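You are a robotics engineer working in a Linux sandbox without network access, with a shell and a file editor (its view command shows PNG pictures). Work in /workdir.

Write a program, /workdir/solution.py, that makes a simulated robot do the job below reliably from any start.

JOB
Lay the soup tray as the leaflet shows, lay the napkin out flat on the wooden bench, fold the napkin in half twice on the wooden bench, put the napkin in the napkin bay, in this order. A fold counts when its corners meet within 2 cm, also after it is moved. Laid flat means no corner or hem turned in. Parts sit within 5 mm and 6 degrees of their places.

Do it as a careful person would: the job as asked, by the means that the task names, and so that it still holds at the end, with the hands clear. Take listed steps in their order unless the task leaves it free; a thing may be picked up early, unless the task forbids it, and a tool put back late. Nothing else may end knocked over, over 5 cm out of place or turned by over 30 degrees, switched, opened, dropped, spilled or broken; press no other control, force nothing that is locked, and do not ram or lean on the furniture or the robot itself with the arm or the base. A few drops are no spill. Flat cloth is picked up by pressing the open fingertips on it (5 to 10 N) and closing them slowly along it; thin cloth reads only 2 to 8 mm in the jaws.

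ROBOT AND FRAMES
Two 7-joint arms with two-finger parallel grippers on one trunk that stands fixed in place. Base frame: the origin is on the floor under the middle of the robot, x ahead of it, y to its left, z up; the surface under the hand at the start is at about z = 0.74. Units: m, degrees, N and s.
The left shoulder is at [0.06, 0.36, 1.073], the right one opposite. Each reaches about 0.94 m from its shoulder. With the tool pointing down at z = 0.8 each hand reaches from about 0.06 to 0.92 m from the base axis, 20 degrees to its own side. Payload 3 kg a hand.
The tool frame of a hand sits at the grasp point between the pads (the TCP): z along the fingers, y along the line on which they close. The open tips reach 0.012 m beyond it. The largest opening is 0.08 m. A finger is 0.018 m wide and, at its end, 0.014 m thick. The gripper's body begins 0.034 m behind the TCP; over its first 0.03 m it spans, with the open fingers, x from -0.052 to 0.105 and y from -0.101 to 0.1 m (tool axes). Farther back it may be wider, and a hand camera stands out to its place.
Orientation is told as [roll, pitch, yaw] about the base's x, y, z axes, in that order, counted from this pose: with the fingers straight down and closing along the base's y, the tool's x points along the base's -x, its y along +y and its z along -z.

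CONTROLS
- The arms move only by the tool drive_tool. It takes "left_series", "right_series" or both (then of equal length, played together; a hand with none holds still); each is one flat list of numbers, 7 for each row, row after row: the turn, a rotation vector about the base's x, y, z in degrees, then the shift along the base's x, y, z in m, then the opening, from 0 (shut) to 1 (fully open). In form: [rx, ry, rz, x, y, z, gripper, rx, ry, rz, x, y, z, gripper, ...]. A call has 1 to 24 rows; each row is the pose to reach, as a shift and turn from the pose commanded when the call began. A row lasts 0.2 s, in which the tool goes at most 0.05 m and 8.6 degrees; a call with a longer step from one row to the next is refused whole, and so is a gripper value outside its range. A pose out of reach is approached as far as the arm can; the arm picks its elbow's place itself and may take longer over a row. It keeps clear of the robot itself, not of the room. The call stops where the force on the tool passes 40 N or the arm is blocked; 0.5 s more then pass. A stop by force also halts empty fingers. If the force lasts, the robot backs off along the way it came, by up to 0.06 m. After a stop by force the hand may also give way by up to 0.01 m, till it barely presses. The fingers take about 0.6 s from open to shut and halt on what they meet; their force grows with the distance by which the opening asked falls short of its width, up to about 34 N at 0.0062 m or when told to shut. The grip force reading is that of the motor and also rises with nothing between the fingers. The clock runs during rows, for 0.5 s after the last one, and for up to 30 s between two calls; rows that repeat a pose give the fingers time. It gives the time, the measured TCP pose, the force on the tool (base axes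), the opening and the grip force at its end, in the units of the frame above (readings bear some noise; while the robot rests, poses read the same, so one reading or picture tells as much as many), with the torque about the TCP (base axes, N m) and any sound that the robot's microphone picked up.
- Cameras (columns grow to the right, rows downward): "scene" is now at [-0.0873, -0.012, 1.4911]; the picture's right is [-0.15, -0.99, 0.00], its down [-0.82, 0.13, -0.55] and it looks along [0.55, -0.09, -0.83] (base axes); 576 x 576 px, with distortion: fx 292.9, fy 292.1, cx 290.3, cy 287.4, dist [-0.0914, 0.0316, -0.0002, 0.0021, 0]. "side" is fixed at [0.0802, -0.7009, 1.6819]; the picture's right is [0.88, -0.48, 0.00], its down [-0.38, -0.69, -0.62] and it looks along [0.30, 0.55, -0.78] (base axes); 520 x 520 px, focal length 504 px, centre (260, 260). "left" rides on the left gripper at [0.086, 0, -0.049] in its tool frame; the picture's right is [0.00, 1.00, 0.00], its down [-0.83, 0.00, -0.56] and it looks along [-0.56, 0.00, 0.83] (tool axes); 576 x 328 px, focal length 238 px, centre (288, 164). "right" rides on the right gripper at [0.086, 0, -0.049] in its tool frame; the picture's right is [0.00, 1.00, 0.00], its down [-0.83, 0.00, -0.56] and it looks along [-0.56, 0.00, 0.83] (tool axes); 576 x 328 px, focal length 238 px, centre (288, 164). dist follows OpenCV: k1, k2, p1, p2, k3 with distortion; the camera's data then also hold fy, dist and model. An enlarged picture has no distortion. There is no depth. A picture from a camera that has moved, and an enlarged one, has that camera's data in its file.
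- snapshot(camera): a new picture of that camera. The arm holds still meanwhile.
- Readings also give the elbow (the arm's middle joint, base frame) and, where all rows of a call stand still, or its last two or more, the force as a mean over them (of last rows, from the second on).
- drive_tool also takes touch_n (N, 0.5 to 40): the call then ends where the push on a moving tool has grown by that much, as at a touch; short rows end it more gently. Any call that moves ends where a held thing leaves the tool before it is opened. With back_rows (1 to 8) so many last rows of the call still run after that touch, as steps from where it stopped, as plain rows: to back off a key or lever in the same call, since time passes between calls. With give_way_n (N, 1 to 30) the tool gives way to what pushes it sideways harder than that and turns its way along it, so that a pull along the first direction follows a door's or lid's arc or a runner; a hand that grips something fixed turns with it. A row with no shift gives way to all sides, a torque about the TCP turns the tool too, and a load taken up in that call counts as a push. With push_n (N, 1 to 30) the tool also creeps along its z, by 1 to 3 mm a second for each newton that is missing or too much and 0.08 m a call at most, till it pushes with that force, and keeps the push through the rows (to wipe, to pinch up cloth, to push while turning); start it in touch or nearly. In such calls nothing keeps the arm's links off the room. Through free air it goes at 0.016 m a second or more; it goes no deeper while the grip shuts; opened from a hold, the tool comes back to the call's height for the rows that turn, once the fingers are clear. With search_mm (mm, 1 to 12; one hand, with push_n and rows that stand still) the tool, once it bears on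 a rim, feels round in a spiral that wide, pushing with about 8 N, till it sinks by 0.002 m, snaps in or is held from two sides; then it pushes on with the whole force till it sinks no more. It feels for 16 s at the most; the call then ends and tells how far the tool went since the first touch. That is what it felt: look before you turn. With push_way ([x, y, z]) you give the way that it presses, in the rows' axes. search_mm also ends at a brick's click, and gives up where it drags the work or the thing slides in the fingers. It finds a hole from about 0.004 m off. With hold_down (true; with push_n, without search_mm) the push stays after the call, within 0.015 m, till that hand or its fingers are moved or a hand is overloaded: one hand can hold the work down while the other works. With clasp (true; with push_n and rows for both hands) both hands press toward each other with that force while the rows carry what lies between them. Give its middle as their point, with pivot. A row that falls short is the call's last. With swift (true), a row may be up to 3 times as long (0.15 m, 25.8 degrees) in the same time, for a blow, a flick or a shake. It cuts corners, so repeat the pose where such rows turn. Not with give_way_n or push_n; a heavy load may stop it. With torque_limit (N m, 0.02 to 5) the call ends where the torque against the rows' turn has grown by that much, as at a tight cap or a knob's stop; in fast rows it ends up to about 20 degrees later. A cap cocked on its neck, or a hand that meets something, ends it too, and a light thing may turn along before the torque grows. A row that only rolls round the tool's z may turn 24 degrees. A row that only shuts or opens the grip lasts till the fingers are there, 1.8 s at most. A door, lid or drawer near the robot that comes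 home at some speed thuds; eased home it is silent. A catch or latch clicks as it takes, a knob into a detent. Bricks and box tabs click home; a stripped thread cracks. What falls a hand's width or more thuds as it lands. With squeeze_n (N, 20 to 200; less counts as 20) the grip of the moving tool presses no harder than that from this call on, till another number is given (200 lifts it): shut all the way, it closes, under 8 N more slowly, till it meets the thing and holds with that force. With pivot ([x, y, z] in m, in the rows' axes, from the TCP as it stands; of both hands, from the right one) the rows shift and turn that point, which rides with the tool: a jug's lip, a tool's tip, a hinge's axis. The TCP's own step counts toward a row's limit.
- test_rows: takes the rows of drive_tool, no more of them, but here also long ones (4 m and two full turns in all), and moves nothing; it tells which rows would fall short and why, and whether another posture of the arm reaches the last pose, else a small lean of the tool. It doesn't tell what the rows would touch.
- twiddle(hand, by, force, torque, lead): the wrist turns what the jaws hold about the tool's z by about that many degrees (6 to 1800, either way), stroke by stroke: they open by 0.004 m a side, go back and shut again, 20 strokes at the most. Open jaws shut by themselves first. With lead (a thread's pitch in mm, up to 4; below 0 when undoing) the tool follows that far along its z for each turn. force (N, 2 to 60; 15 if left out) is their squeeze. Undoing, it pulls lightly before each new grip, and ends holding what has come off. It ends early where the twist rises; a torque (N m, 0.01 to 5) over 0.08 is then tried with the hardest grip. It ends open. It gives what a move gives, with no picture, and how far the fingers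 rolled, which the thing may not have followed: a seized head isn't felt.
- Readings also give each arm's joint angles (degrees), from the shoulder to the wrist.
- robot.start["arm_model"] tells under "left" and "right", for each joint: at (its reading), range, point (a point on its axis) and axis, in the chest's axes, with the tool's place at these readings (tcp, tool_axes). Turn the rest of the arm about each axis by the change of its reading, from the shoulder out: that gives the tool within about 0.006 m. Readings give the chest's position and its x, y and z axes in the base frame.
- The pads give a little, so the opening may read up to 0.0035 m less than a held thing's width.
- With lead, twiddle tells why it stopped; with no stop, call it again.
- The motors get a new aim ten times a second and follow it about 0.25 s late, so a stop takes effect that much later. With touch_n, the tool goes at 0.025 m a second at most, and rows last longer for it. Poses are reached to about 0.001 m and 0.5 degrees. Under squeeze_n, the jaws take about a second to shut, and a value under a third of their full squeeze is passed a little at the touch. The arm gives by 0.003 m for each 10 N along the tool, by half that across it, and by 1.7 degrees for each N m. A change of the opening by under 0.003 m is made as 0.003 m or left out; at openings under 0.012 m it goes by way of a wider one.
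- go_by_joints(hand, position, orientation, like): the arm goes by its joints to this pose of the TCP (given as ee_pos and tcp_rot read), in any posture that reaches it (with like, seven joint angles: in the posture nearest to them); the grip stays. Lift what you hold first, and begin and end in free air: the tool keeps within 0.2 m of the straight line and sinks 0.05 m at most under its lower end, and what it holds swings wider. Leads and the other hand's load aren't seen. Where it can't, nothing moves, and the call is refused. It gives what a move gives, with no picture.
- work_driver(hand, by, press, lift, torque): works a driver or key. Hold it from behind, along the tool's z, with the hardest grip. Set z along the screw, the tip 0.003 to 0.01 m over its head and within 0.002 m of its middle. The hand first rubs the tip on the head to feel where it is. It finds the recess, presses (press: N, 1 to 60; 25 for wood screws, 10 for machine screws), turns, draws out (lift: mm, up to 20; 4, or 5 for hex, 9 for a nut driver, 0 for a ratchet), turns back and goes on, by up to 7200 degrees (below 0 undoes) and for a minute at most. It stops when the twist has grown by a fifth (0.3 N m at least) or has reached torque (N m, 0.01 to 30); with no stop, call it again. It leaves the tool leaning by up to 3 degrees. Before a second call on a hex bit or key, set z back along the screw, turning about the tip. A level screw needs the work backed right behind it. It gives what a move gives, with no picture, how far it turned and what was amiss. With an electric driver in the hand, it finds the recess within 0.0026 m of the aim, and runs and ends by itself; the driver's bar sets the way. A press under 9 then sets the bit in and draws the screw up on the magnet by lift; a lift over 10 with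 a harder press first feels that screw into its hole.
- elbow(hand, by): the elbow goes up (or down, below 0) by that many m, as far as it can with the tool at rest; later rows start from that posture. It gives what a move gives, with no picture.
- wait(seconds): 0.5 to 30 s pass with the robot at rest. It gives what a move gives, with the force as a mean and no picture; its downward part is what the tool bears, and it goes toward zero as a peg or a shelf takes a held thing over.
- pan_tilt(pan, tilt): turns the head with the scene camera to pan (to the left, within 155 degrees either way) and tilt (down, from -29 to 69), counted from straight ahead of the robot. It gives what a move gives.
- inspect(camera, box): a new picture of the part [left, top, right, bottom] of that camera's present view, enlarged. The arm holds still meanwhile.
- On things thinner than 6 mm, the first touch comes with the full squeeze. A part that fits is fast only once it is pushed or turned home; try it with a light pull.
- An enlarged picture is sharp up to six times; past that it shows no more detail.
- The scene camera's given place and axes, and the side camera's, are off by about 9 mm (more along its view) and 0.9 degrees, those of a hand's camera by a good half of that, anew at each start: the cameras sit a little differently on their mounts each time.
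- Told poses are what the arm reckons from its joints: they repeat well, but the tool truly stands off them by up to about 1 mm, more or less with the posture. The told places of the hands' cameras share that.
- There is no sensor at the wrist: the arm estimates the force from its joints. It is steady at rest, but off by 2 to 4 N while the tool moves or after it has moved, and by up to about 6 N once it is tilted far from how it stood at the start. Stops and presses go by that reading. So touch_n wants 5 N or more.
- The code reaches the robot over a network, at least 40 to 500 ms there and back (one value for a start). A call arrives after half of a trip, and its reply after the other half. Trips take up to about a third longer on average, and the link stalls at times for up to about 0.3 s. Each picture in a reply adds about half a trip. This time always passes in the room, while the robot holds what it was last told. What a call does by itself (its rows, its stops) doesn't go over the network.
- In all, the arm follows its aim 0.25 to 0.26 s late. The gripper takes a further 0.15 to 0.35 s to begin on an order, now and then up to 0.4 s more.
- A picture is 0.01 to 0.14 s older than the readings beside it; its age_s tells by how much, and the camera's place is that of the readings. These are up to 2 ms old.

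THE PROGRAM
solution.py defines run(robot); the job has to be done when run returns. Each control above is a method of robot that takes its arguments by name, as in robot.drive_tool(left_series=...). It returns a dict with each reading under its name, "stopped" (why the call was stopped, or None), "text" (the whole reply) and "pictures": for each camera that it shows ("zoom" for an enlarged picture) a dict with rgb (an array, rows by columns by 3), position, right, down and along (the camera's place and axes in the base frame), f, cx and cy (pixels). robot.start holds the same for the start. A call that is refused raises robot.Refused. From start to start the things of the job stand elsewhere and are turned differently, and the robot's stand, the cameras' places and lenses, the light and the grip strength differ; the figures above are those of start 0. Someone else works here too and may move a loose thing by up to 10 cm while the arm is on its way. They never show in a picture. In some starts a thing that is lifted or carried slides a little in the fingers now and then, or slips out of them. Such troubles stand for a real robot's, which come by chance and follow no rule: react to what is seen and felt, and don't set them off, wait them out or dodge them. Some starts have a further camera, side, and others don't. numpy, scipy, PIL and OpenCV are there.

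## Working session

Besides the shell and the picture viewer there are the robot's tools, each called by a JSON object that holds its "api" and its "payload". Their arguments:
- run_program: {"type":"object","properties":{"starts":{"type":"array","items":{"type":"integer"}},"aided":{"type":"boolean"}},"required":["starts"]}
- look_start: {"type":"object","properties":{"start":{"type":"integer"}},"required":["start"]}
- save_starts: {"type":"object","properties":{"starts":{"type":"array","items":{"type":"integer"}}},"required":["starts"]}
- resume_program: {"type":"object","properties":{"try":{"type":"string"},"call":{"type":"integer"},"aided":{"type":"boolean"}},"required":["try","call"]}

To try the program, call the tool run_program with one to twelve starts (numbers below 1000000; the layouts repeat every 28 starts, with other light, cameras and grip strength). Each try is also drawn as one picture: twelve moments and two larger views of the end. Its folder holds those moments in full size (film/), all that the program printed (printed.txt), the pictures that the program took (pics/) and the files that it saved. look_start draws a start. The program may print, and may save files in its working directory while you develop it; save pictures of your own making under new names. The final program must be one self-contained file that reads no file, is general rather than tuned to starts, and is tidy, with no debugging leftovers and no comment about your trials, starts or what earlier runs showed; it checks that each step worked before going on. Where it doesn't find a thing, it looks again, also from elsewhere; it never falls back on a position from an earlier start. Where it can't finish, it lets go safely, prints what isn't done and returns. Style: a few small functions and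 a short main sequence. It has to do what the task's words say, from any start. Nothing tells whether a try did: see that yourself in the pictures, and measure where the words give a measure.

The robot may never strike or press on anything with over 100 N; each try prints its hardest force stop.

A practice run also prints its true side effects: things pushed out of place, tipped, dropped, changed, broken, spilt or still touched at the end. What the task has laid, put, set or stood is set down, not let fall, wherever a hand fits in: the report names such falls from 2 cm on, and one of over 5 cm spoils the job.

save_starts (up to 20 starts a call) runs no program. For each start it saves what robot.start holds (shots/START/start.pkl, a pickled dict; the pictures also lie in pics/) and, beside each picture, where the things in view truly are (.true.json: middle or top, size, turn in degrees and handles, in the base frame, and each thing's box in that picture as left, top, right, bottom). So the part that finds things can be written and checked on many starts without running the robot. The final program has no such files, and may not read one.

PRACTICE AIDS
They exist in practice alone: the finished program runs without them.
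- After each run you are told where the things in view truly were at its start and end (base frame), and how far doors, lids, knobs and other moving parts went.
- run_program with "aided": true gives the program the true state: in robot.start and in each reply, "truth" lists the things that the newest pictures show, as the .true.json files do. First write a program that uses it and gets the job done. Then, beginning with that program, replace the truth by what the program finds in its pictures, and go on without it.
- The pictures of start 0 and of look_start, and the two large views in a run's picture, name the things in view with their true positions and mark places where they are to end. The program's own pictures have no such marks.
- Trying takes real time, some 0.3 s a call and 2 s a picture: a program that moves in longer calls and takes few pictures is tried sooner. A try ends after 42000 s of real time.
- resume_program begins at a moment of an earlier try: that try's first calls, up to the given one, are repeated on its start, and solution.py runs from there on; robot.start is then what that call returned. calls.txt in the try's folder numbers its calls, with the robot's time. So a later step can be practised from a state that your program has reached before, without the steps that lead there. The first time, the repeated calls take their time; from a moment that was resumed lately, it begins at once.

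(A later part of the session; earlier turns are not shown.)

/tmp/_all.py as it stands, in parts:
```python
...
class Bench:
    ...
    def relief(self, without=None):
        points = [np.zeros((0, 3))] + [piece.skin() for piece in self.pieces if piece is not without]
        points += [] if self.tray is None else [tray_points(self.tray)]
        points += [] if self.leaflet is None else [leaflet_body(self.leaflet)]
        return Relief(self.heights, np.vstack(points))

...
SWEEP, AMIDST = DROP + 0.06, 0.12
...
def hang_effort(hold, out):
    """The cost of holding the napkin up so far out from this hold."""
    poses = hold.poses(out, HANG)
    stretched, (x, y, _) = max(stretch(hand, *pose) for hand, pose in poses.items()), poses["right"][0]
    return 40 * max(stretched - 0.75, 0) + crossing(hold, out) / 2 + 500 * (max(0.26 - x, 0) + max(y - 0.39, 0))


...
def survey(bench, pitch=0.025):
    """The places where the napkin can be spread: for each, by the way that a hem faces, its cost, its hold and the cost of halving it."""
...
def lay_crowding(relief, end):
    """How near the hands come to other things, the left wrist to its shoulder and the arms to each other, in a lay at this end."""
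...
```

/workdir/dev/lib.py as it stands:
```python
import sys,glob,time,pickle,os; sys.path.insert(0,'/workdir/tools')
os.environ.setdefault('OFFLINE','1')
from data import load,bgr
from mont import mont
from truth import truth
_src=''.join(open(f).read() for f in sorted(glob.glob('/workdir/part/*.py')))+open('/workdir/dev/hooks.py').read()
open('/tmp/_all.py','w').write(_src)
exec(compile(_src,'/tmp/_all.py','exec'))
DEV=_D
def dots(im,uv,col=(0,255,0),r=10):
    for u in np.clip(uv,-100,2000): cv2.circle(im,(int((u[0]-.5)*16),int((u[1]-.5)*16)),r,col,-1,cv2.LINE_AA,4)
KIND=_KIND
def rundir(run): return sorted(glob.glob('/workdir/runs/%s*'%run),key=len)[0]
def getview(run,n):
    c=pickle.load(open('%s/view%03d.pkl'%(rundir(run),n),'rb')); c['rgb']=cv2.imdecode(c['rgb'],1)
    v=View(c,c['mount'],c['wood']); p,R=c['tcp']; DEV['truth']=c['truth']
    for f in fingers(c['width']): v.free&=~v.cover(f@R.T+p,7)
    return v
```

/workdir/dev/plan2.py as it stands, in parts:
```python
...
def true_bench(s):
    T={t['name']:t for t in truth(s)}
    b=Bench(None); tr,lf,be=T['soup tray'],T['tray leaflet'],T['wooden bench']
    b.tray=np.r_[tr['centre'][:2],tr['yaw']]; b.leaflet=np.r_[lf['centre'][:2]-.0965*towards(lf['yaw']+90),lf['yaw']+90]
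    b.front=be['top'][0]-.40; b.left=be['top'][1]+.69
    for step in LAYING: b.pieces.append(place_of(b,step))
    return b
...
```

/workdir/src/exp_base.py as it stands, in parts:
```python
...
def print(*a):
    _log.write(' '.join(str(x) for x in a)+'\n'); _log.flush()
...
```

```bash
cd /workdir; python tools/seq.py 101 | sed -E 's/2H\(sc[0-9.]+ //g; s/v[0-9]+:0?//g' | cut -c1-1000; cat dev/t58.py | head -40
```

```text
start25 .31 1H .38 L-2 s-1 w156 c1 .46 L67 s-1 w177 c1 .61 L79 s-1 w159 c1 .56 L75 s-1 w159 c1 .50 1H .35 L68 s-1 w215 c1 .48 L-2 s-1 w243 c0 .90 L83 s1 w281 c2 .94 L-7 s-1 w265 c2 !miss .98 L83 s-1 w270 c2 .99 L-7 s-1 w273 c2 .76 L69 s-1 w240 c1 .99 L0 s-1 w228 c1 .91 L5 s-1 w249 c1 .93 L-4 s-1 w205 c1 .89
start32 .28 1H !miss .27 1H .47 L67 s-1 w147 c0 .49 L7 s-1 w180 c1 .49 L75 s-1 w199 c1 .47 L65 s-1 w210 c1 .66 L74 s-1 w155 c0 .68 L9 s-1 w145 c1 .64 L40 s1 w195 c1 !the napkin could not be drawn ou .31 1H .44 L44 s1 w143 c1 .48 1H .38 L62 s-1 w167 c0 .41 L56 s1 w117 c0 .46 L88 s-1 w143 c0 .62 L-15 s-1 w163 c1 .66 L12 s1 w205 c0 .81 L54 s-1 w248 c1 1.00 **S0 t=1273 [299,294,301,302,423,422] .51 **S1 t=1324 [301,6,301,9,306,296] .26 **S2 t=1370 [14,7,47,45,9,47] .25 **S3 t=1427 [14,9,39,37,6,39] DONE
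start33 .34 1H !get .34 1H .38 L62 s-1 w136 c0 !the napkin could not be drawn ou .19 1H .27 L23 s-1 w129 c0 .60 L77 s-1 w136 c0 .68 L42 s-1 w151 c0 .68 L41 s-1 w159 c0 .68 L47 s-1 w178 c1 .65 L46 s-1 w179 c1 .67 1H .43 L54 s1 w119 c0 .56 L52 s-1 w196 c2 1.01 L50 s-1 w223 c1 1.01 L50 s-1 w223 c1 .77 L41 s-1 w279 c2 1.02
start35 .28 1H .34 L41 s-1 w159 c0 .41 L92 s-1 w190 c0 .68 L89 s-1 w229 c1 1.02 **S0 t=317 [302,305,305,305,431,429] .52 **S1 t=366 [2,305,6,303,307,301] .26 **S2 t=414 [2,5,4,9,5,9] .24 **S3 t=474 [5,9,1,5,5,10] DONE .23 1H !miss .24 1H .34 L79 s1 w197 c0 .46 L52 s1 w184 c2 .47 L56 s1 w173 c1 .70 L49 s-1 w188 c2 .72 L0 s-1 w276 c2 1.00 !the napkin's corner is turned un 1.00 L49 s1 w274 c2 .97 L45 s-1 w244 c1 .87 L60 s1 w269 c2 .95 L50 s-1 w231 c1 .73
start39 .36 1H !miss .37 1H .52 L87 s-1 w235 c1 .84 1H .42 1H .38 1H .39 L84 s-1 w241 c0 !miss .38 1H .32 1H .32 1H .24 1H .25 1H .28 1H .28 1H .33 1H .27 1H .31 1H .29 1H .24 1H .25 1H .29 1H .18 1H .37 1H .39 1H .39 1H .35 1H .32 1H .34 1H .28 1H .34 1H .29 1H .43 1H .34 1H .36 1H .33
start40 .28 1H .35 L23 s-1 w118 c1 .39 L91 s-1 w119 c1 .38 L95 s-1 w118 c0 .32 1H .42 L78 s-1 w183 c0 .45 L18 s-1 w181 c0 .77 L18 s-1 w154 c1 .64 L3 s-1 w208 c1 .99 **S0 t=732 [288,304,293,285,411,416] .52 **S1 t=786 [8,305,17,290,302,293] .26 **S2 t=837 [6,13,9,5,9,9] .20 **S3 t=908 [7,15,9,5,11,10] DONE .19 1H .17 1H .32 1H .48 L89 s-1 w221 c1 .51 L94 s-1 w262 c1 .56 L51 s1 w240 c1 .59
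start41 .34 1H .51 L36 s1 w237 c1 .94 L74 s-1 w259 c1 .94 L2 s-1 w212 c0 1.00 L0 s-1 w236 c1 .98 L1 s-1 w218 c0 .94 L1 s-1 w234 c1 .92 L2 s-1 w219 c0 .91 L2 s-1 w229 c2 .94 L-2 s-1 w210 c1 !carry .72 1H .35 L91 s1 w177 c1 .57 L59 s-1 w189 c0 .73 L78 s-1 w209 c1 .73 L0 s-1 w187 c1 .84 L81 s-1 w228 c1 .85 L0 s-1 w221 c0 .94
start43 .27 1H .26 1H .31 1H .43 L39 s1 w222 c1 .94 L66 s-1 w217 c1 .96 L67 s-1 w222 c1 .96 L68 s-1 w267 c1 .94 L77 s-1 w270 c2 .94 L-7 s-1 w221 c1 .93 L73 s-1 w242 c2 .90 L73 s1 w281 c2 1.01 **S0 t=821 [304,301,302,306,431,426] .52 **S1 t=876 [5,302,3,305,307,300] .26 **S2 t=921 [5,10,9,12,12,8] .23 **S3 t=979 [2,10,8,5,10,5] DONE
start44 .26 1H .22 1H !miss .23 1H .32 1H .48 L64 s1 w188 c1 .57 L16 s-1 w251 c1 .92 L49 s1 w280 c2 .96 L58 s-1 w282 c2 .99 L61 s1 w276 c2 1.01 **S0 t=606 [304,282,304,304,433,411] .53 **S1 t=664 [306,6,306,6,310,302] .26 **S2 t=712 [5,4,10,10,7,8] .26 !miss .25 1H .37 L38 s-1 w211 c1 .51 L100 s1 w165 c1 .47 1H .30 L66 s-1 w197 c0 .44 L-8 s-1 w189 c0 .46 L84 s-1 w167 c0 .46 L77 s-1 w140 c0 .46
start46 .38 1H !miss .40 1H .33 1H .47 L107 s1 w133 c1 .82 L46 s-1 w274 c2 1.03 **S0 t=346 [300,302,300,302,429,422] .52 **S1 t=399 [4,303,7,303,305,301] .26 **S2 t=440 [13,27,5,19,20,25] .24 !miss .00
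start48 .31 1H .31 L74 s1 w117 c0 .28 1H !miss .28 1H .35 L79 s-1 w124 c0 .33 L62 s1 w167 c1 !miss .35 L50 s1 w129 c1 .53 L53 s1 w168 c1 .61 L56 s-1 w117 c1 .54 L-7 s-1 w219 c0 .78 L7 s-1 w229 c2 .93 L1 s-1 w246 c1 .99 **S0 t=827 [301,290,299,302,429,414] .55 **S1 t=896 [48,302,24,303,327,278] !uneven .54 L93 s-1 w266 c2 .53 L52 s-1 w233 c0 .81 L-5 s-1 w238 c1 1.02 **S0 t=1165 [303,301,298,302,425,426] .52 **S1 t=1222 [301,5,302,3,302,301] .26 **S2 t=1266 [19,22,12,1,11,19] .26 **S3 t=1331 [6,6,6,2,5,9] DONE
start50 .33 1H .39 L23 s1 w146 c0 .69 L65 s-1 w119 c1 .54 L-5 s-1 w222 c1 .94 L72 s1 w280 c2 .97 !the napkin's corner is turned un .96 L69 s-1 w172 c0 .93 L-4 s-1 w235 c1 .96 L-1 s-1 w263 c2 .75 L70 s-1 w248 c1 .97 L68 s1 w275 c2 1.01 L67 s-1 w225 c1 .76 L40 s-1 w281 c2 .93 L68 s1 w271 c2 .99 !the napkin's corner is turned un 1.00 L69 s-1 w281 c2 .94 L68 s1 w273 c2 1.00
"""table of all two-hand lays"""
import sys,re,glob,numpy as np,pickle
def lays(runs):
  R=[]
  for r in runs:
    for d in sorted(glob.glob('/workdir/runs/%s_start*'%r)):
      cur=None; share=0; view=0; last=None; K=None; ph=''
      for l in open(d+'/log.txt').read().splitlines():
        if m:=re.match(r' sheet v(\d+) share (\S+)',l):
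            share=float(m[2]); view=int(m[1]); k=re.search(r' K (\[.*\])',l); K=k and np.array(eval(k[1]))
            if cur is not None and 'after' not in cur: cur['after']=share; cur['v2']=view; cur['K2']=K
        elif l.startswith('by one') or l.startswith('STAGE'): last=None; cur=None
        elif m:=re.match(r'choice (\S+) \(\(\[(\S+) (\S+)\] (\S+) (\S+) (\S+)\) \((.*?)\) (\S+)\) (\d+)',l):
            cur=dict(run=d.split('/')[-1],v=view,before=share,K=K,mid=np.array([float(m[2]),float(m[3])]),line=float(m[4]),side=float(m[5]),half=float(m[6]),c=len(m[7].split()),e=float(m[8]),trouble='',over=False,rel=None); R.append(cur)
            if last is not None: cur['rel']=round(abs((cur['line']+90*cur['side']-last+180)%360-180)/90)
        elif cur is not None and 'after' not in cur:
            if m:=re.match(r'ends \(\(\(\[(\S+) (\S+)\] (\S+) (\S+) ([^ )]+)\) ([^ )]+)\)',l): cur.update(end=np.array([float(m[1]),float(m[2])]),eline=float(m[3]),eside=float(m[4]),cost=float(m[6]))
            elif l.startswith('OVER True'): cur['over']=True
            elif l.startswith('  pinched'): cur['w']=[float(x) for x in re.search(r'\((\S+) (\S+)\)',l).groups()]
            elif l.startswith('  shaken'): cur['w2']=[float(x) for x in re.search(r'\((\S+) (\S+)\)',l).groups()]
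            elif l.startswith('taut'): cur['taut']=float(l.split()[2])
            elif l.startswith('  opened'): last=cur['eline']+90*cur['eside']
            elif l.startswith('TROUBLE'): cur['trouble']=l[8:]
  return [c for c in R if 'after' in c]
def tw(a): return np.array([np.cos(np.radians(a)),np.sin(np.radians(a))])
def rleft(mid,line,side,half): return np.linalg.norm(mid+half*tw(line)-.038*tw(line+90*side)-[.06,.36])
if __name__=='__main__':
    R=lays(sys.argv[1:]); print(len(R))
    for lo,hi in ((0,.43),(.43,.45),(.45,.475),(.475,.52),(.52,.6),(.6,1)):
        S=[c for c in R if lo<=rleft(c['mid'],c['line'],c['side'],c['half'])<hi and 'w' in c]
        print('r',lo,hi,len(S),'left miss',sum(not .0006<c['w'][0]<.012 for c in S),'right miss',sum(not .0006<c['w'][1]<.012 for c in S))
    print('late lays (before>.85, no trouble): n, flat after (>=.99), mean after')
    for name,f in (('w<240',lambda c:c['half']<.12),('240-272',lambda c:.12<=c['half']<.136),('>272',lambda c:c['half']>=.136)):
        for rel in (0,1,2,None):
          for side in (-1,1):
            S=[c for c in R if c['before']>.85 and not c['trouble'] and not c['over'] and f(c) and c['rel']==rel and c['side']==side]
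            if S: print(name,'rel',rel,'side',side,len(S),sum(c['after']>=.99 for c in S),'%.3f'%np.mean([c['after'] for c in S]))
```

```bash
cd /workdir; cat dev/hooks.py | cut -c1-220 | sed -n 1,140p; cat dev/t56.py; cat dev/plan2.py | head -30
```

```text
# ---- dev hooks
import time as _time, pickle as _pickle, os as _os
np.set_printoptions(suppress=True, precision=4, linewidth=200)
_KIND={'straw bowl stand':'stand','clay soup bowl':'bowl','soup bowl lid':'lid','sauce dish':'dish','cork coaster':'coaster','red clay tumbler':'tumbler','salt shaker':'shaker'}
_D={'log':None,'truth':[],'n':0,'t0':_time.time(),'sim':0,'calls':0}
def _fmt(x):
    if isinstance(x,(float,np.floating)): return '%.4g'%x
    if isinstance(x,(tuple,list)): return '('+' '.join(_fmt(y) for y in x)+')'
    if isinstance(x,np.ndarray): return '['+' '.join(_fmt(y) for y in np.round(x.astype(float),4).ravel())+']'
    return str(x)
def note(*a):
    line=' '.join(_fmt(x) for x in a)
    if _os.environ.get('OFFLINE'):
        if _os.environ['OFFLINE']=='1': print(line)
        return
    if _D['log'] is None: _D['log']=open('log.txt','a')
    _D['log'].write(line+'\n'); _D['log'].flush()
def note_move(arms,path,origin,options):
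    s=arms.state; _D['sim']=s['time_s']
    note('  go t=%.1f r=%d'%(s['time_s'],_time.time()-_D['t0']),s['stopped'] or '',options or '',*[(h[0],np.array(s[h+'_ee_pos']),np.array(s[h+'_tcp_rot']),'err',round(1000*np.linalg.norm(s[h+'_ee_pos']-origin[h][0]),1),
def note_view(arms,hand,reply,view):
    _D['n']+=1; _D['truth']=reply.get('truth') or []
    note('  view',_D['n'],hand,np.array(arms.state[hand+'_joint angles']))
    pic=dict(view.picture); pic['rgb']=cv2.imencode('.png',pic['rgb'])[1]
    pic.update(tcp=arms.pose(hand),width=arms.width(hand),mount=arms.mount[hand],wood=arms.wood[hand],truth=_D['truth'],hand=hand)
    _pickle.dump(pic,open('view%03d.pkl'%_D['n'],'wb'))
def _true(piece):
    T=[t for t in _D['truth'] if _KIND.get(t['name'])==piece.kind]
    if not T: return ''
    t=min(T,key=lambda t:distance(t['centre'],piece.middle))
    return 'true err %s tilt %s'%(_fmt(((piece.middle-t['centre'])*1000).round(1)),t['tilt'])
def note_piece(tag,piece,before=None):
    note(' ',tag,piece.kind,piece.middle,'tilt %.1f m %.2f c %.2f'%(piece.tilt(),piece.match,getattr(piece,'colour',-1)),'' if before is None else ('moved',((piece.middle-before.middle)*1000).round(1)),_true(piece))
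def note_tray(tag,tray,quality,mount=None):
    T=[t for t in _D['truth'] if t['name']=='soup tray']
    note(' ',tag,tray,'q %.2f'%quality,'' if mount is None else np.r_[np.degrees(mount[:3]),mount[3:]*1000].round(2),T and (T[0]['centre'],T[0]['yaw']))
def note_leaflet(L):
    T=[t for t in _D['truth'] if 'leaflet' in t['name']]
    note('  leaflet',L,T and L-np.r_[T[0]['centre'][:2]-.0965*towards(T[0]['yaw']+90),T[0]['yaw']+90])
def note_held(arms,held,seen):
    s=seen.within(*arms.pose('right')); T=[t for t in _D['truth'] if _KIND.get(t['name'])==held.kind]
    p,R=arms.pose('right')
    tr=T and ((min((np.array(t['centre']) for t in T),key=lambda c:distance(c,seen.middle))-p)@R-held.middle)*1000
    note('  held',held.kind,'seen-model',((s.middle-held.middle)*1000).round(1),'turn %.1f m %.2f'%(angle(s.axis,held.axis),seen.match),'true-model',tr if len(T)==0 else tr.round(1))
def _nap():
    T=[t for t in _D['truth'] if t['name']=='napkin']
    if not T: return 'napkin unseen'
    K=np.array(T[0]['own_corners']); _D['K']=K
    d=[int(round(1000*np.linalg.norm(K[i]-K[j]))) for i,j in ((0,1),(1,2),(2,3),(3,0),(0,2),(1,3))]
    return 'NAP open %.2f top %.3f d %s K %s'%(T[0]['lies_open'],T[0]['top_z'],d,(K*1000).round().astype(int).tolist())
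def note_sheet(sheet):
    note(' sheet v%d share %.3f whole %d'%(_D['n'],sheet.share,sheet.whole),sheet.middle,_nap())
def note_cloth(arms,tag):
    if not _D.get('watch'): return note(' ',tag,[arms.width(h) for h in HANDS])
    r=arms.robot.snapshot(camera='scene'); _D['truth']=r.get('truth') or []
    note(' ',tag,[arms.width(h) for h in HANDS],_nap())
def _snap(arms,tag,cams):
    _D['k']=_D.get('k',0)+1
    for c in cams:
        r=arms.robot.snapshot(camera=c); cv2.imwrite('s%03d_%s_%s.jpg'%(_D['k'],tag.replace(' ','_'),c[0]),r['pictures'][c]['rgb'][...,::-1])
def _off(hold):
    K=_D['K']; out=[]
    for h,c in hold.corners().items():
        k=K[np.argsort(np.linalg.norm(K[:,:2]-c,axis=1))[:2]]
        out.append([(int(1000*(q[:2]-c)@towards(hold.way)),int(1000*(q[:2]-c)@towards(hold.line)),int(1000*(q[2]-BENCH))) for q in k if distance(q,c)<0.1])
    return out
def note_snap(arms,tag,end=None,cams=HANDS):
    if _D.get('watch') and tag in _D.get('snaps',()): _snap(arms,tag,cams)
    if tag in ('low','down') and tag not in _D.get('snaps',()): return
    note_cloth(arms,tag)
    if end is not None and 'K' in _D and _D.get('watch'): note('  OFF',_off(end))
def note_corners(hold,corners):
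    _nap(); K=_D.get('K')
    note('  corners',*[None if c is None else ('moved',((c-e)*1000).round(0),'err',None if K is None else ((c-K[np.linalg.norm(K[:,:2]-c,axis=1).argmin(),:2])*1000).round(0)) for c,e in zip(corners,hold.corners().values(
def note_fold(n):
    note('STAGE',n,'t=%d'%_D['sim'],_nap())
def note_strip(bench,end):
    if not _D.get('watch'): return
    arms=bench.arms
    arms.go({h:(at(arms.pose(h)[0],BENCH+0.06),) for h in HANDS})
    arms.go(end.wider(-0.025).astride(0.07),hold=1)
    for h in HANDS: bench.look(h)
    note('STRIPVIEWS',_D['n']-1,_D['n'],str(end),_nap())
def note_quarter(bench,corners):
    if not _D.get('watch') or 'K' not in _D: return
    c=corners[np.linalg.norm(corners-np.median(_D['K'],0)[:2],axis=1).argmin()]
    with contextlib.suppress(Unfinished):
        v=bench.view('left',c,0.2,30 if c[1]<-0.05 else 0,5); p=v.project(np.array([at(c+0.07*towards(a),FLOOR+.01) for a in range(0,360,45)]))
        bench.arms.look('left',[int(x) for x in np.clip([p.min(0),p.max(0)],0,(576,328)).ravel()]); note('  cornerzoom',_D['n'],_nap())
def enough_lays():
    _D['flats']=_D.get('flats',0)+1; note('FLAT',_D['flats'])
    return _D['flats']>=_D.get('want',1) or _D['sim']>_D.get('limit',1e9)-130

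def note_step(bench,name):
    note('STEP',name,'t=%d'%_D['sim'])
    if name.startswith('lay the tray'): _pickle.dump(dict(tray=bench.tray,leaflet=bench.leaflet,front=bench.front,left=bench.left,mount=bench.arms.mount,wood=bench.arms.wood),open('bench.pkl','wb'))
def note_ears(corners,gaps):
    _nap(); K=_D.get('K')
    note('EARS v%d'%_D['n'],[(round(1000*g,1),None if K is None else int(1000*np.linalg.norm(K[:,:2]-c,axis=1).min())) for c,g in zip(corners,gaps)])
def note_ear(view,xy,tip,gap,out):
    _nap(); K=_D.get('K'); e=view.eye-at(xy,BENCH); s=''
    if K is not None:
        j=np.linalg.norm(K[:,:2]-xy,axis=1).argmin()
        s='K%d z%.0f in%.0f across%.0f short%.0f'%(j,1000*(K[j,2]-BENCH),1000*(tip-K[j,:2])@out,1000*np.cross(out,tip-K[j,:2]),303-500*sum(np.linalg.norm(K[j]-K[(j+i)%4]) for i in (1,3)))
    note('EAR v%d gap %.1f out%.0f'%(_D['n'],1000*gap,np.degrees(np.arctan2(e[:2]@out,e[2]))),s,'vs quad',((tip-xy)*1000).round(0))
"""corner cures and stages, per start"""
import sys,re,glob,numpy as np
for r in sys.argv[1:]:
  for d in sorted(glob.glob('/workdir/runs/%s_start*'%r),key=lambda d:int(d.split('start')[-1])):
    out=[]; t=0
    for l in open(d+'/log.txt').read().splitlines():
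        if m:=re.match(r'  go t=(\d+)',l): t=int(m[1])
        if m:=re.match(r'EAR v(\d+) gap (\S+) out(\S+) (K\d) z(\S+) in(\S+) across(\S+) short(\S+)',l):
            if float(m[2])>5.4 or int(m[5])>7 or (out and out[-1] in('U','U+')): out.append('%s:g%.0f,z%s'%(m[4],float(m[2]),m[5]))
        elif l.startswith('unbend'): out.append('U')
        elif l.startswith('  ear shut'): out[-1]+='+'*(min(map(float,re.search(r'\((\S+) (\S+)\)',l).groups()))>.0006)
        elif l.startswith('flat?'): out.append('|')
        elif l.startswith('OVER True'): out.append('OVER')
        elif l.startswith('TROUBLE') and 'corner' in l and 'should' not in l: out.append('!'+l.split()[-1])
        elif l.startswith('STAGE'):
            K=np.array(eval(re.search(r' K (\[.*\])',l)[1])) if ' K ' in l else None; n=l[6]
            out.append('S0@%d'%t if n=='0' else 'S%s=%.0f'%(n,-1 if K is None else (np.linalg.norm(K[:,None]-K,axis=2).max() if n!='1' else np.sort(np.linalg.norm(K[:,None]-K,axis=2),1)[:,1].max())))
    print(d.split('start')[-1],' '.join(out))
exec(open('/workdir/dev/lib.py').read())
def true_bench(s):
    T={t['name']:t for t in truth(s)}
    b=Bench(None); tr,lf,be=T['soup tray'],T['tray leaflet'],T['wooden bench']
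    b.tray=np.r_[tr['centre'][:2],tr['yaw']]; b.leaflet=np.r_[lf['centre'][:2]-.0965*towards(lf['yaw']+90),lf['yaw']+90]
    b.front=be['top'][0]-.40; b.left=be['top'][1]+.69
    for step in LAYING: b.pieces.append(place_of(b,step))
    return b
if __name__=='__main__':
  for s in map(int,sys.argv[1:]):
    os.environ['OFFLINE']='0'
    b=true_bench(s); t=time.time(); sq=survey(b); print('== %d front %.2f left %.2f tray'%(s,b.front,b.left),b.tray.round(2),len(sq),'%.1fs'%(time.time()-t))
    os.environ['OFFLINE']='1'
    os.environ['OFFLINE']='0'; out=[]
    _n=note
    def note(*a): out.append(a)
    for side in (-1,1):
        for half,c in ((.06,[]),(.08,[0]),(.08,[180]),(.14,[0,180])): plan_lay(b.relief(),sq,Hold((0,0),90,side,half),c)[1]
    print('   ',*['%s,%s,L%s/%.1f'%(*[v[:4] for v in a[1][0][0][2:].replace(']','').split()[:3]],a[1][0][1]) for a in out]); out=[]
    plan_kite(b); print('    kite',_fmt(out[0][1:]),'t %.1f'%(time.time()-t)); note=_n
```

```bash
cd /workdir; grep -h "go t=" runs/101_start44/log.txt | grep -v "^  go t=[0-9.]* r=[0-9]*  " | head -5 | cut -c1-330; echo; grep -h "go t=" runs/101_start44/log.txt | sed -n 60,61p | cut -c1-400; echo; cat > dev/t60.py <<'E'
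"""force stops while pressing, by the left hand's distance from its shoulder"""
import sys,re,glob,numpy as np
R=[]
for d in sorted(glob.glob('/workdir/runs/*_start*')):
    if int(d.split('/')[-1][:3])<int(sys.argv[1]): continue
    try: L=open(d+'/log.txt').read().splitlines()
    except OSError: continue
    for l in L:
        if l.startswith('  go t=') and 'push_n' in l and (m:=re.search(r'\(l \[(\S+) (\S+) (\S+)\]',l)):
            p=np.array([float(x) for x in m.groups()]); r=np.linalg.norm(p+[0,0,.207]-[.06,.36,1.073])
            st=re.match(r'  go t=\S+ r=\d+ (.*?) ?\{',l)[1]
            R.append((r,bool(st),d.split('/')[-1],st[:70]))
for lo,hi in ((0,.39),(.39,.41),(.41,.43),(.43,.45),(.45,.475),(.475,.52),(.52,1)):
    S=[x for x in R if lo<=x[0]<hi]; print(lo,hi,len(S),sum(x[1] for x in S),[x[2:] for x in S if x[1]][:4])
E
python dev/t60.py 70
```

```text
  go t=291.3 r=696 stopped in row 10 (right hand): the held thing left the tool; the commanded pose is now the measured one {'push_n': 9} (l [0.6612 0.3222 0.7548] [0.4 0.3 -163.3] err 2.3 [-1 -1.7 1.9] 0.0062 0.7) (r [0.4209 0.2505 0.754] [0.2 -0.4 16.4] err 3.3 [-1.6 -0.2 0.9] 0.0059 0.1)
  go t=301.7 r=729 stopped in row 7 (left hand): the force on the tool changed by as much as was asked; the commanded pose now lies on the row's line, as far along as the tool got {'touch_n': 5} (l [0.6407 0.4532 1.03] [0 0 -129.9] err 14.5 [-1.9 -2.2 0.8] 0.0032 12.3) (r [0.4702 0.2501 1.03] [0 -0.1 50] err 14.3 [0.6 3.1 -1.3] 
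  go t=368.9 r=868 stopped in row 6 (left hand): the force on the tool changed by as much as was asked; the commanded pose now lies on the row's line, as far along as the tool got {'touch_n': 5} (l [0.6557 0.4301 1.028] [-0.1 0 -120.1] err 3.7 [-3.4 -3.2 1.9] 0.0022 19.9) (r [0.511 0.18 1.03] [-0.1 0.1 60] err 2 [1.2 3.4 -2.4] 0
  go t=455.5 r=1018 stopped in row 5 (right hand): the force on the tool changed by as much as was asked; the commanded pose now lies on the row's line, as far along as the tool got {'touch_n': 5} (l [0.5836 0.4815 1.027] [-0.2 -0.2 -119.8] err 4.6 [-0.5 -1.9 1.3] 0.0021 17.5) (r [0.4393 0.2329 1.028] [-0.1 0 59.8] err 3.3 [2 1.
  go t=534.2 r=1150 stopped in row 10 (right hand): the held thing left the tool; the commanded pose is now the measured one {'push_n': 9} (l [0.5256 0.5095 0.7543] [0 0 -118.7] err 0.5 [-2.2 -0.7 2.1] 0.0077 0.3) (r [0.3906 0.2628 0.754] [0.1 -0.3 61.3] err 1.4 [-0.2 -1.9 -0.2] 0.0086 0.1)

  go t=172.2 r=434  {'push_n': 9} (l [0.6067 0.3752 0.7541] [0.2 -0.2 1.3] err 3 [-3.3 -0.2 9.5] 0.04 0.1)
  go t=176.0 r=442  {'push_n': 9} (l [0.607 0.3755 0.7541] [0.2 -0.4 1.7] err 0.4 [-0.7 1.5 9.1] 0.0083 0)

0 0.39 147 31 [('071_start21', 'stopped in row 6 (left hand): the force on the tool passed its limit a'), ('071_start21', 'stopped in row 2 (left hand): the force on the tool passed its limit a'), ('071_start21', 'stopped in row 6 (left hand): the force on the tool passed its limit a'), ('071_start21', 'stopped in row 3 (left hand): the force on the tool passed its limit a')]
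0.39 0.41 92 3 [('071_start21', 'stopped in row 4 (left hand): the force on the tool passed its limit a'), ('071_start23', 'stopped in row 2 (left hand): the force on the tool passed its limit a'), ('071_start3', 'stopped in row 5 (left hand): the force on the tool passed its limit a')]
0.41 0.43 39 4 [('071_start23', 'stopped in row 10 (left hand): the force on the tool passed its limit '), ('071_start3', 'stopped in row 8 (left hand): the force on the tool passed its limit a'), ('073_start5', 'stopped in row 10 (left hand): the held thing left the tool; the comma'), ('076_start15', 'stopped in row 3 (left hand): the force on the tool passed its limit a')]
0.43 0.45 147 8 [('071_start23', 'stopped in row 4 (left hand): the force on the tool passed its limit a'), ('071_start23', 'stopped in row 5 (left hand): the force on the tool passed its limit a'), ('071_start3', 'stopped in row 8 (left hand): the force on the tool passed its limit a'), ('072_start2', 'stopped in row 10 (right hand): the held thing left the tool; the comm')]
0.45 0.475 468 25 [('071_start21', 'stopped in row 10 (left hand): the force on the tool passed its limit '), ('071_start25', 'stopped in row 9 (left hand): the force on the tool passed its limit a'), ('072_start11', 'stopped in row 10 (left hand): the held thing left the tool; the comma'), ('072_start6', 'stopped in row 10 (left hand): the held thing left the tool; the comma')]
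0.475 0.52 3559 86 [('072_start10', 'stopped in row 10 (left hand): the held thing left the tool; the comma'), ('072_start11', 'stopped in row 10 (left hand): the held thing left the tool; the comma'), ('072_start11', 'stopped in row 10 (left hand): the held thing left the tool; the comma'), ('072_start11', 'stopped in row 10 (left hand): the held thing left the tool; the comma')]
0.52 1 8120 153 [('072_start10', 'stopped in row 10 (right hand): the held thing left the tool; the comm'), ('072_start16', 'stopped in row 10 (left hand): the held thing left the tool; the comma'), ('072_start16', 'stopped in row 10 (left hand): the held thing left the tool; the comma'), ('072_start4', 'stopped in row 10 (right hand): the held thing left the tool; the comm')]
```

```bash
cd /workdir; sed -i "s/R.append((r,bool(st),d.split('\/')\[-1\],st\[:70\]))/R.append((r,'left hand): the force on the tool passed' in st,d.split('\/')[-1],re.findall(r'(\\\\d+) N',st)[:1]))/" dev/t60.py; python dev/t60.py 70 | cut -c1-260; python dev/t60.py 83 | cut -c1-260
cat > dev/t61.py <<'E'
"""per layout: best squares for alternating between opposite hems"""
exec(open('/workdir/dev/plan2.py').read().split("if __name__")[0])
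os.environ['OFFLINE']='0'
for s in map(int,sys.argv[1:]):
    b=true_bench(s); sq=survey(b); relief=b.relief(); rows=[]
    for hems in sq:
        for way,(cost,hem,halv) in hems.items():
            if cost<25 and hems[(way+180)%360][0]<30:
                rows.append((cost+hang_effort(hem,-SWEEP),hems[(way+180)%360][0],halv,hem,hems))
    print('==',s,'front %.2f left %.2f'%(b.front,b.left),len(sq))
    for side in (-1,1):
        for w in (0.25,1):
            best=(1e9,)
            for c,o,h,hem,hems in sorted([r for r in rows if r[3].side==side],key=lambda r:r[0]+w*r[1]+.5*min(r[2],20)):
                base=c+w*o+.5*min(h,20)
                if base<best[0]:
                    lc=2*lay_crowding(relief,hem)
                    if base+lc<best[0]: best=(base+lc,'side %d w%.2f [%.2f %.2f] L%d own %.1f crowd %.1f opp %.1f halv %.1f sides %.0f %.0f'%(side,w,*hem.middle,hem.line,c,lc,o,h,hems[round(hem.way+90)%360][0],hems[round(hem.way-90)%360][0]))
            print('   ',best[1:] and best[1])
E
python dev/t61.py 11 5 21 13 25 15 22 4
```

```text
0 0.39 147 31 [('071_start21', ['40']), ('071_start21', ['40']), ('071_start21', ['77']), ('071_start21', ['40'])]
0.39 0.41 92 3 [('071_start21', ['47']), ('071_start23', ['40']), ('071_start3', ['40'])]
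0.41 0.43 39 3 [('071_start23', ['40']), ('071_start3', ['40']), ('076_start15', ['56'])]
0.43 0.45 147 4 [('071_start23', ['40']), ('071_start23', ['40']), ('071_start3', ['40']), ('083_start0', ['49'])]
0.45 0.475 468 5 [('071_start21', ['50']), ('071_start25', ['40']), ('073_start1', ['55']), ('073_start3', ['48'])]
0.475 0.52 3559 1 [('089_start49', ['52'])]
0.52 1 8120 3 [('073_start0', ['53']), ('073_start0', ['103']), ('073_start22', ['71'])]
0 0.39 40 11 [('087_start1', ['50']), ('087_start1', ['84']), ('087_start1', ['50']), ('087_start1', ['84'])]
0.39 0.41 40 0 []
0.41 0.43 9 0 []
0.43 0.45 40 1 [('083_start0', ['49'])]
0.45 0.475 255 0 []
0.475 0.52 2729 1 [('089_start49', ['52'])]
0.52 1 6706 0 []
== 11 front 0.23 left 0.69 311
    side -1 w0.25 [0.62 0.44] L90 own 19.0 crowd 2.6 opp 25.3 halv 105.6 sides 265 25
    side -1 w1.00 [0.62 0.44] L90 own 19.0 crowd 2.6 opp 25.3 halv 105.6 sides 265 25
    side 1 w0.25 [0.46 0.52] L59 own 2.5 crowd 2.6 opp 6.6 halv 168.8 sides 126 252
    side 1 w1.00 [0.46 0.52] L59 own 2.5 crowd 2.6 opp 6.6 halv 168.8 sides 126 252
== 5 front 0.23 left 0.59 269
    side -1 w0.25 [0.61 0.25] L49 own 6.4 crowd 0.0 opp 11.9 halv 85.2 sides 148 70
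    side -1 w1.00 [0.61 0.25] L49 own 6.4 crowd 0.0 opp 11.9 halv 85.2 sides 148 70
    side 1 w0.25 [0.41 0.46] L40 own 10.7 crowd 0.0 opp 0.0 halv 61.9 sides 56 119
    side 1 w1.00 [0.41 0.46] L40 own 10.7 crowd 0.0 opp 0.0 halv 61.9 sides 56 119
== 21 front 0.23 left 0.59 130
    side -1 w0.25 [0.70 0.32] L70 own 1.0 crowd 0.6 opp 0.0 halv 164.3 sides 316 34
    side -1 w1.00 [0.70 0.32] L70 own 1.0 crowd 0.6 opp 0.0 halv 164.3 sides 316 34
    side 1 w0.25 [0.42 0.42] L69 own 0.0 crowd 0.0 opp 1.0 halv 164.3 sides 34 316
    side 1 w1.00 [0.42 0.42] L69 own 0.0 crowd 0.0 opp 1.0 halv 164.3 sides 34 316
== 13 front 0.23 left 0.59 347
    side -1 w0.25 [0.67 0.37] L80 own 3.3 crowd 2.6 opp 10.8 halv 120.1 sides 256 20
    side -1 w1.00 [0.70 0.37] L80 own 5.9 crowd 2.6 opp 6.1 halv 124.3 sides 263 17
    side 1 w0.25 [0.46 0.42] L70 own 0.2 crowd 0.0 opp 2.9 halv 183.5 sides 43 341
    side 1 w1.00 [0.47 0.41] L70 own 0.2 crowd 0.6 opp 2.3 halv 174.5 sides 42 329
== 25 front 0.28 left 0.54 387
    side -1 w0.25 [0.67 0.33] L90 own 2.4 crowd 0.6 opp 21.4 halv 9.4 sides 107 1
    side -1 w1.00 [0.73 0.32] L80 own 5.3 crowd 0.6 opp 2.8 halv 72.1 sides 201 10
    side 1 w0.25 [0.52 0.44] L19 own 6.6 crowd 0.0 opp 4.3 halv 1.9 sides 47 77
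    side 1 w1.00 [0.52 0.44] L19 own 6.6 crowd 0.0 opp 4.3 halv 1.9 sides 47 77
== 15 front 0.23 left 0.59 385
    side -1 w0.25 [0.67 0.37] L80 own 2.0 crowd 0.0 opp 10.8 halv 120.1 sides 256 20
    side -1 w1.00 [0.68 0.37] L80 own 3.6 crowd 0.6 opp 8.3 halv 122.0 sides 259 18
    side 1 w0.25 [0.42 0.41] L80 own 2.6 crowd 0.0 opp 12.8 halv 114.1 sides 40 253
    side 1 w1.00 [0.39 0.42] L69 own 5.3 crowd 0.0 opp 5.1 halv 155.3 sides 34 302
== 22 front 0.28 left 0.59 226
    side -1 w0.25 [0.69 0.32] L90 own 2.8 crowd 0.6 opp 19.7 halv 5.2 sides 93 1
    side -1 w1.00 [0.70 0.32] L70 own 1.0 crowd 0.0 opp 0.0 halv 164.3 sides 316 34
    side 1 w0.25 [0.44 0.37] L69 own 0.0 crowd 0.0 opp 0.8 halv 110.2 sides 25 252
    side 1 w1.00 [0.44 0.37] L69 own 0.0 crowd 0.0 opp 0.8 halv 110.2 sides 25 252
== 4 front 0.23 left 0.59 192
    side -1 w0.25 [0.65 0.25] L49 own 0.1 crowd 0.0 opp 5.5 halv 73.3 sides 137 40
    side -1 w1.00 [0.70 0.32] L70 own 1.0 crowd 0.6 opp 0.0 halv 164.3 sides 316 34
    side 1 w0.25 [0.42 0.42] L69 own 0.0 crowd 0.0 opp 1.0 halv 164.3 sides 34 316
    side 1 w1.00 [0.42 0.42] L69 own 0.0 crowd 0.0 opp 1.0 halv 164.3 sides 34 316
```

```bash
cd /workdir; grep -E "^(kite|ends|choice|by one)| sheet" runs/101_start39/log.txt | cut -c1-120 | sed -n 1,50p; cat dev/top.py | head -30; cat dev/t57.py | head -20
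```

```text
kite ([0.5 0.6105] 70) 27.37
ends ((([0.6225 0.3965] 90 -1 0.09) 40.49))
ends ((([0.6225 0.4455] 90 -1 0.139) 34.89))
ends ((([0.4431 0.4781] 60 1 0.09) 14.34))
ends ((([0.4065 0.5218] 70 1 0.139) 10.69))
 sheet v11 share 0.365 whole 1 [0.7934 0.4904] NAP open 0.37 top 0.787 d [73, 148, 243, 145, 176, 212] K [[736, 440, 741
choice 0.035 None 2
by one -0.222 ([0.7951 0.5744] 0.6)
 sheet v12 share 0.371 whole 1 [0.7905 0.489] NAP open 0.38 top 0.786 d [73, 148, 242, 145, 175, 212] K [[736, 440, 741]
choice 0.035 None 2
by one -0.06183 ([0.8509 0.4034] 0.6)
 sheet v13 share 0.522 whole 1 [0.4098 0.4676] NAP open 0.51 top 0.787 d [118, 199, 238, 207, 124, 320] K [[403, 397, 75
choice 0.09389 (([0.5173 0.4727] 87.73 -1 0.1176) (180) 3.878) 2
ends ((([0.6225 0.4242] 90 -1 0.1176) 37.49))
 sheet v14 share 0.837 whole 1 [0.4784 0.427] NAP open 0.82 top 0.761 d [170, 299, 237, 251, 318, 359] K [[358, 464, 741
choice 0.035 None 3
by one -1.674 ([0.6011 0.313] 0)
 sheet v15 share 0.419 whole 1 [0.4017 0.455] NAP open 0.42 top 0.771 d [137, 239, 191, 225, 349, 89] K [[305, 316, 742]
choice 0.035 None 1
by one 10.36 ([0.4873 0.5945] 4)
 sheet v16 share 0.376 whole 1 [0.4134 0.4644] NAP open 0.38 top 0.779 d [201, 232, 239, 108, 295, 94] K [[389, 303, 741
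choice 0.035 None 2
by one 10.64 ([0.4818 0.582] 4)
 sheet v17 share 0.385 whole 1 [0.4364 0.4423] NAP open 0.40 top 0.770 d [90, 229, 136, 235, 318, 150] K [[467, 263, 741
choice 0.03957 (([0.5069 0.4678] 84.39 -1 0.1209) () 1.172) 0
ends ((([0.6327 0.432] 80 -1 0.1209) 75.07))
 sheet v18 share 0.383 whole 1 [0.4364 0.443] NAP open 0.40 top 0.770 d [90, 229, 136, 235, 318, 150] K [[467, 263, 741]
choice 0.035 None 0
by one 10.44 ([0.4846 0.5918] 4)
 sheet v19 share 0.318 whole 1 [0.4357 0.4861] NAP open 0.32 top 0.773 d [74, 196, 133, 158, 248, 146] K [[361, 382, 741
choice 0.035 None 0
by one 10.69 ([0.507 0.5955] 4)
 sheet v20 share 0.318 whole 1 [0.4224 0.4839] NAP open 0.32 top 0.771 d [160, 110, 152, 139, 269, 69] K [[391, 343, 741
choice 0.035 None 0
by one 10.71 ([0.4797 0.599] 4)
 sheet v21 share 0.244 whole 1 [0.4366 0.4867] NAP open 0.25 top 0.776 d [119, 129, 174, 77, 243, 49] K [[421, 361, 741]
choice 0.035 None 0
by one 10.82 ([0.4896 0.5923] 4)
 sheet v22 share 0.251 whole 1 [0.4389 0.5029] NAP open 0.26 top 0.787 d [114, 165, 157, 106, 260, 68] K [[387, 372, 741
choice 0.035 None 0
by one 10.71 ([0.499 0.6169] 4)
 sheet v23 share 0.276 whole 1 [0.4163 0.5073] NAP open 0.28 top 0.782 d [120, 123, 158, 97, 234, 86] K [[389, 381, 741]
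choice 0.035 None 1
by one 10.88 ([0.4784 0.6005] 4)
 sheet v24 share 0.280 whole 1 [0.4408 0.4863] NAP open 0.28 top 0.781 d [123, 186, 174, 140, 298, 83] K [[430, 338, 741
choice 0.035 None 1
by one 7.021 ([0.4884 0.4448] 0)
 sheet v25 share 0.328 whole 1 [0.4464 0.4829] NAP open 0.33 top 0.787 d [154, 109, 126, 167, 149, 223] K [[358, 517, 74
choice 0.035 None 1
by one 8.657 ([0.5051 0.532] 4)
"""top.py size span run:view ... : top views round the true corners' middle, with the true corners marked"""
import sys,re
_a=sys.argv; sys.argv=['x']
exec(open('/workdir/dev/lib.py').read())
size,span=int(_a[1]),float(_a[2]); ims=[]
for t in _a[3:]:
    run,n=t.split(':'); n=int(n)
    pic=pickle.load(open('/workdir/runs/%s/view%03d.pkl'%(run,n),'rb')); v=getview(run,n)
    K=np.array([x for x in pic['truth'] if x['name']=='napkin'][0]['own_corners']); mid=np.array([x for x in pic['truth'] if x['name']=='napkin'][0]['centre'][:2])
    px=span/size; c=mid-span/2
    im=ground(v,np.ascontiguousarray(v.picture['rgb']),BENCH+.002,c,(size,size),px)
    im=np.ascontiguousarray(im[::-1,::-1,::-1]).astype(np.uint8)
    for j,k in enumerate(K):
        q=size-1-((k[:2]-c)/px); cv2.circle(im,(int(q[1]),int(q[0])),3,[(0,255,255),(255,255,0),(255,0,255),(0,255,0)][j],1)
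    cv2.putText(im,t.split('start')[1],(3,14),0,0.5,(0,255,255)); ims.append(im)
n=max(1,1700//size)
while len(ims)%n and len(ims)>n: ims.append(np.zeros_like(ims[0]))
cv2.imwrite('/workdir/view/a.png',np.vstack([np.hstack(ims[i:i+n]) for i in range(0,len(ims),n)]))
"""sequence of sheets, choices, ends"""
import sys,re
for a in sys.argv[1:]:
    r,lo=(a.split(':')+['0'])[:2]; L=open('/workdir/runs/%s/log.txt'%r).read().splitlines(); print('==',r,[l for l in L if l.startswith('edges')][0]); row=''
    on=False
    for l in L:
        if m:=re.match(r' sheet v(\d+) share (\S+)',l):
            if 'hold' in row and on: print(row)
            on=on or float(m[2])>float(lo); row='v%s %.2f'%(m[1],float(m[2]))
        elif m:=re.match(r'choice (\S+) \(\(\[(\S+) (\S+)\] (\S+) (\S+) (\S+)\) \((.*?)\) (\S+)\) (\d+)',l):
            row+=' hold (%.2f %.2f) L%.0f s%s w%.0f c[%s] e%.1f tips%s'%(float(m[2]),float(m[3]),float(m[4]),m[5],2000*float(m[6]),m[7],float(m[8]),m[9])
        elif (m:=re.match(r'ends \(\(\(\[(\S+) (\S+)\] (\S+) (\S+) ([^ )]+)\) ([^ )]+)\)',l)) and 'hold' in row:
            row+=' -> (%.2f %.2f) L%s s%s cost %.1f'%(float(m[1]),float(m[2]),m[3],m[4],float(m[6]))
        elif l.startswith('taut'): row+=' taut+%.0f'%(2000*float(l.split()[2]))
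        elif l.startswith('flat?'): row+=' F'+l.split(']')[-1]
        elif l.startswith('TROUBLE'): row+=' !'+l[8:]
```

```bash
cd /workdir; python dev/top.py 330 0.6 101_start39:13 101_start39:14 101_start39:15 101_start39:16 101_start39:17 101_start39:19 101_start39:20 101_start39:21 101_start39:23 101_start39:25; ls runs/101_start39/ | head -20; ls runs/101_start39/film | head
```

```text
bench.pkl
calls.txt
film
film.png
log.txt
pics
printed.txt
solution.py
view001.pkl
view002.pkl
view003.pkl
view004.pkl
view005.pkl
view006.pkl
view007.pkl
view008.pkl
view009.pkl
view010.pkl
view011.pkl
view012.pkl
00_0s.png
01_77s.png
02_157s.png
03_281s.png
04_427s.png
05_536s.png
06_681s.png
07_796s.png
08_938s.png
09_1044s.png
```

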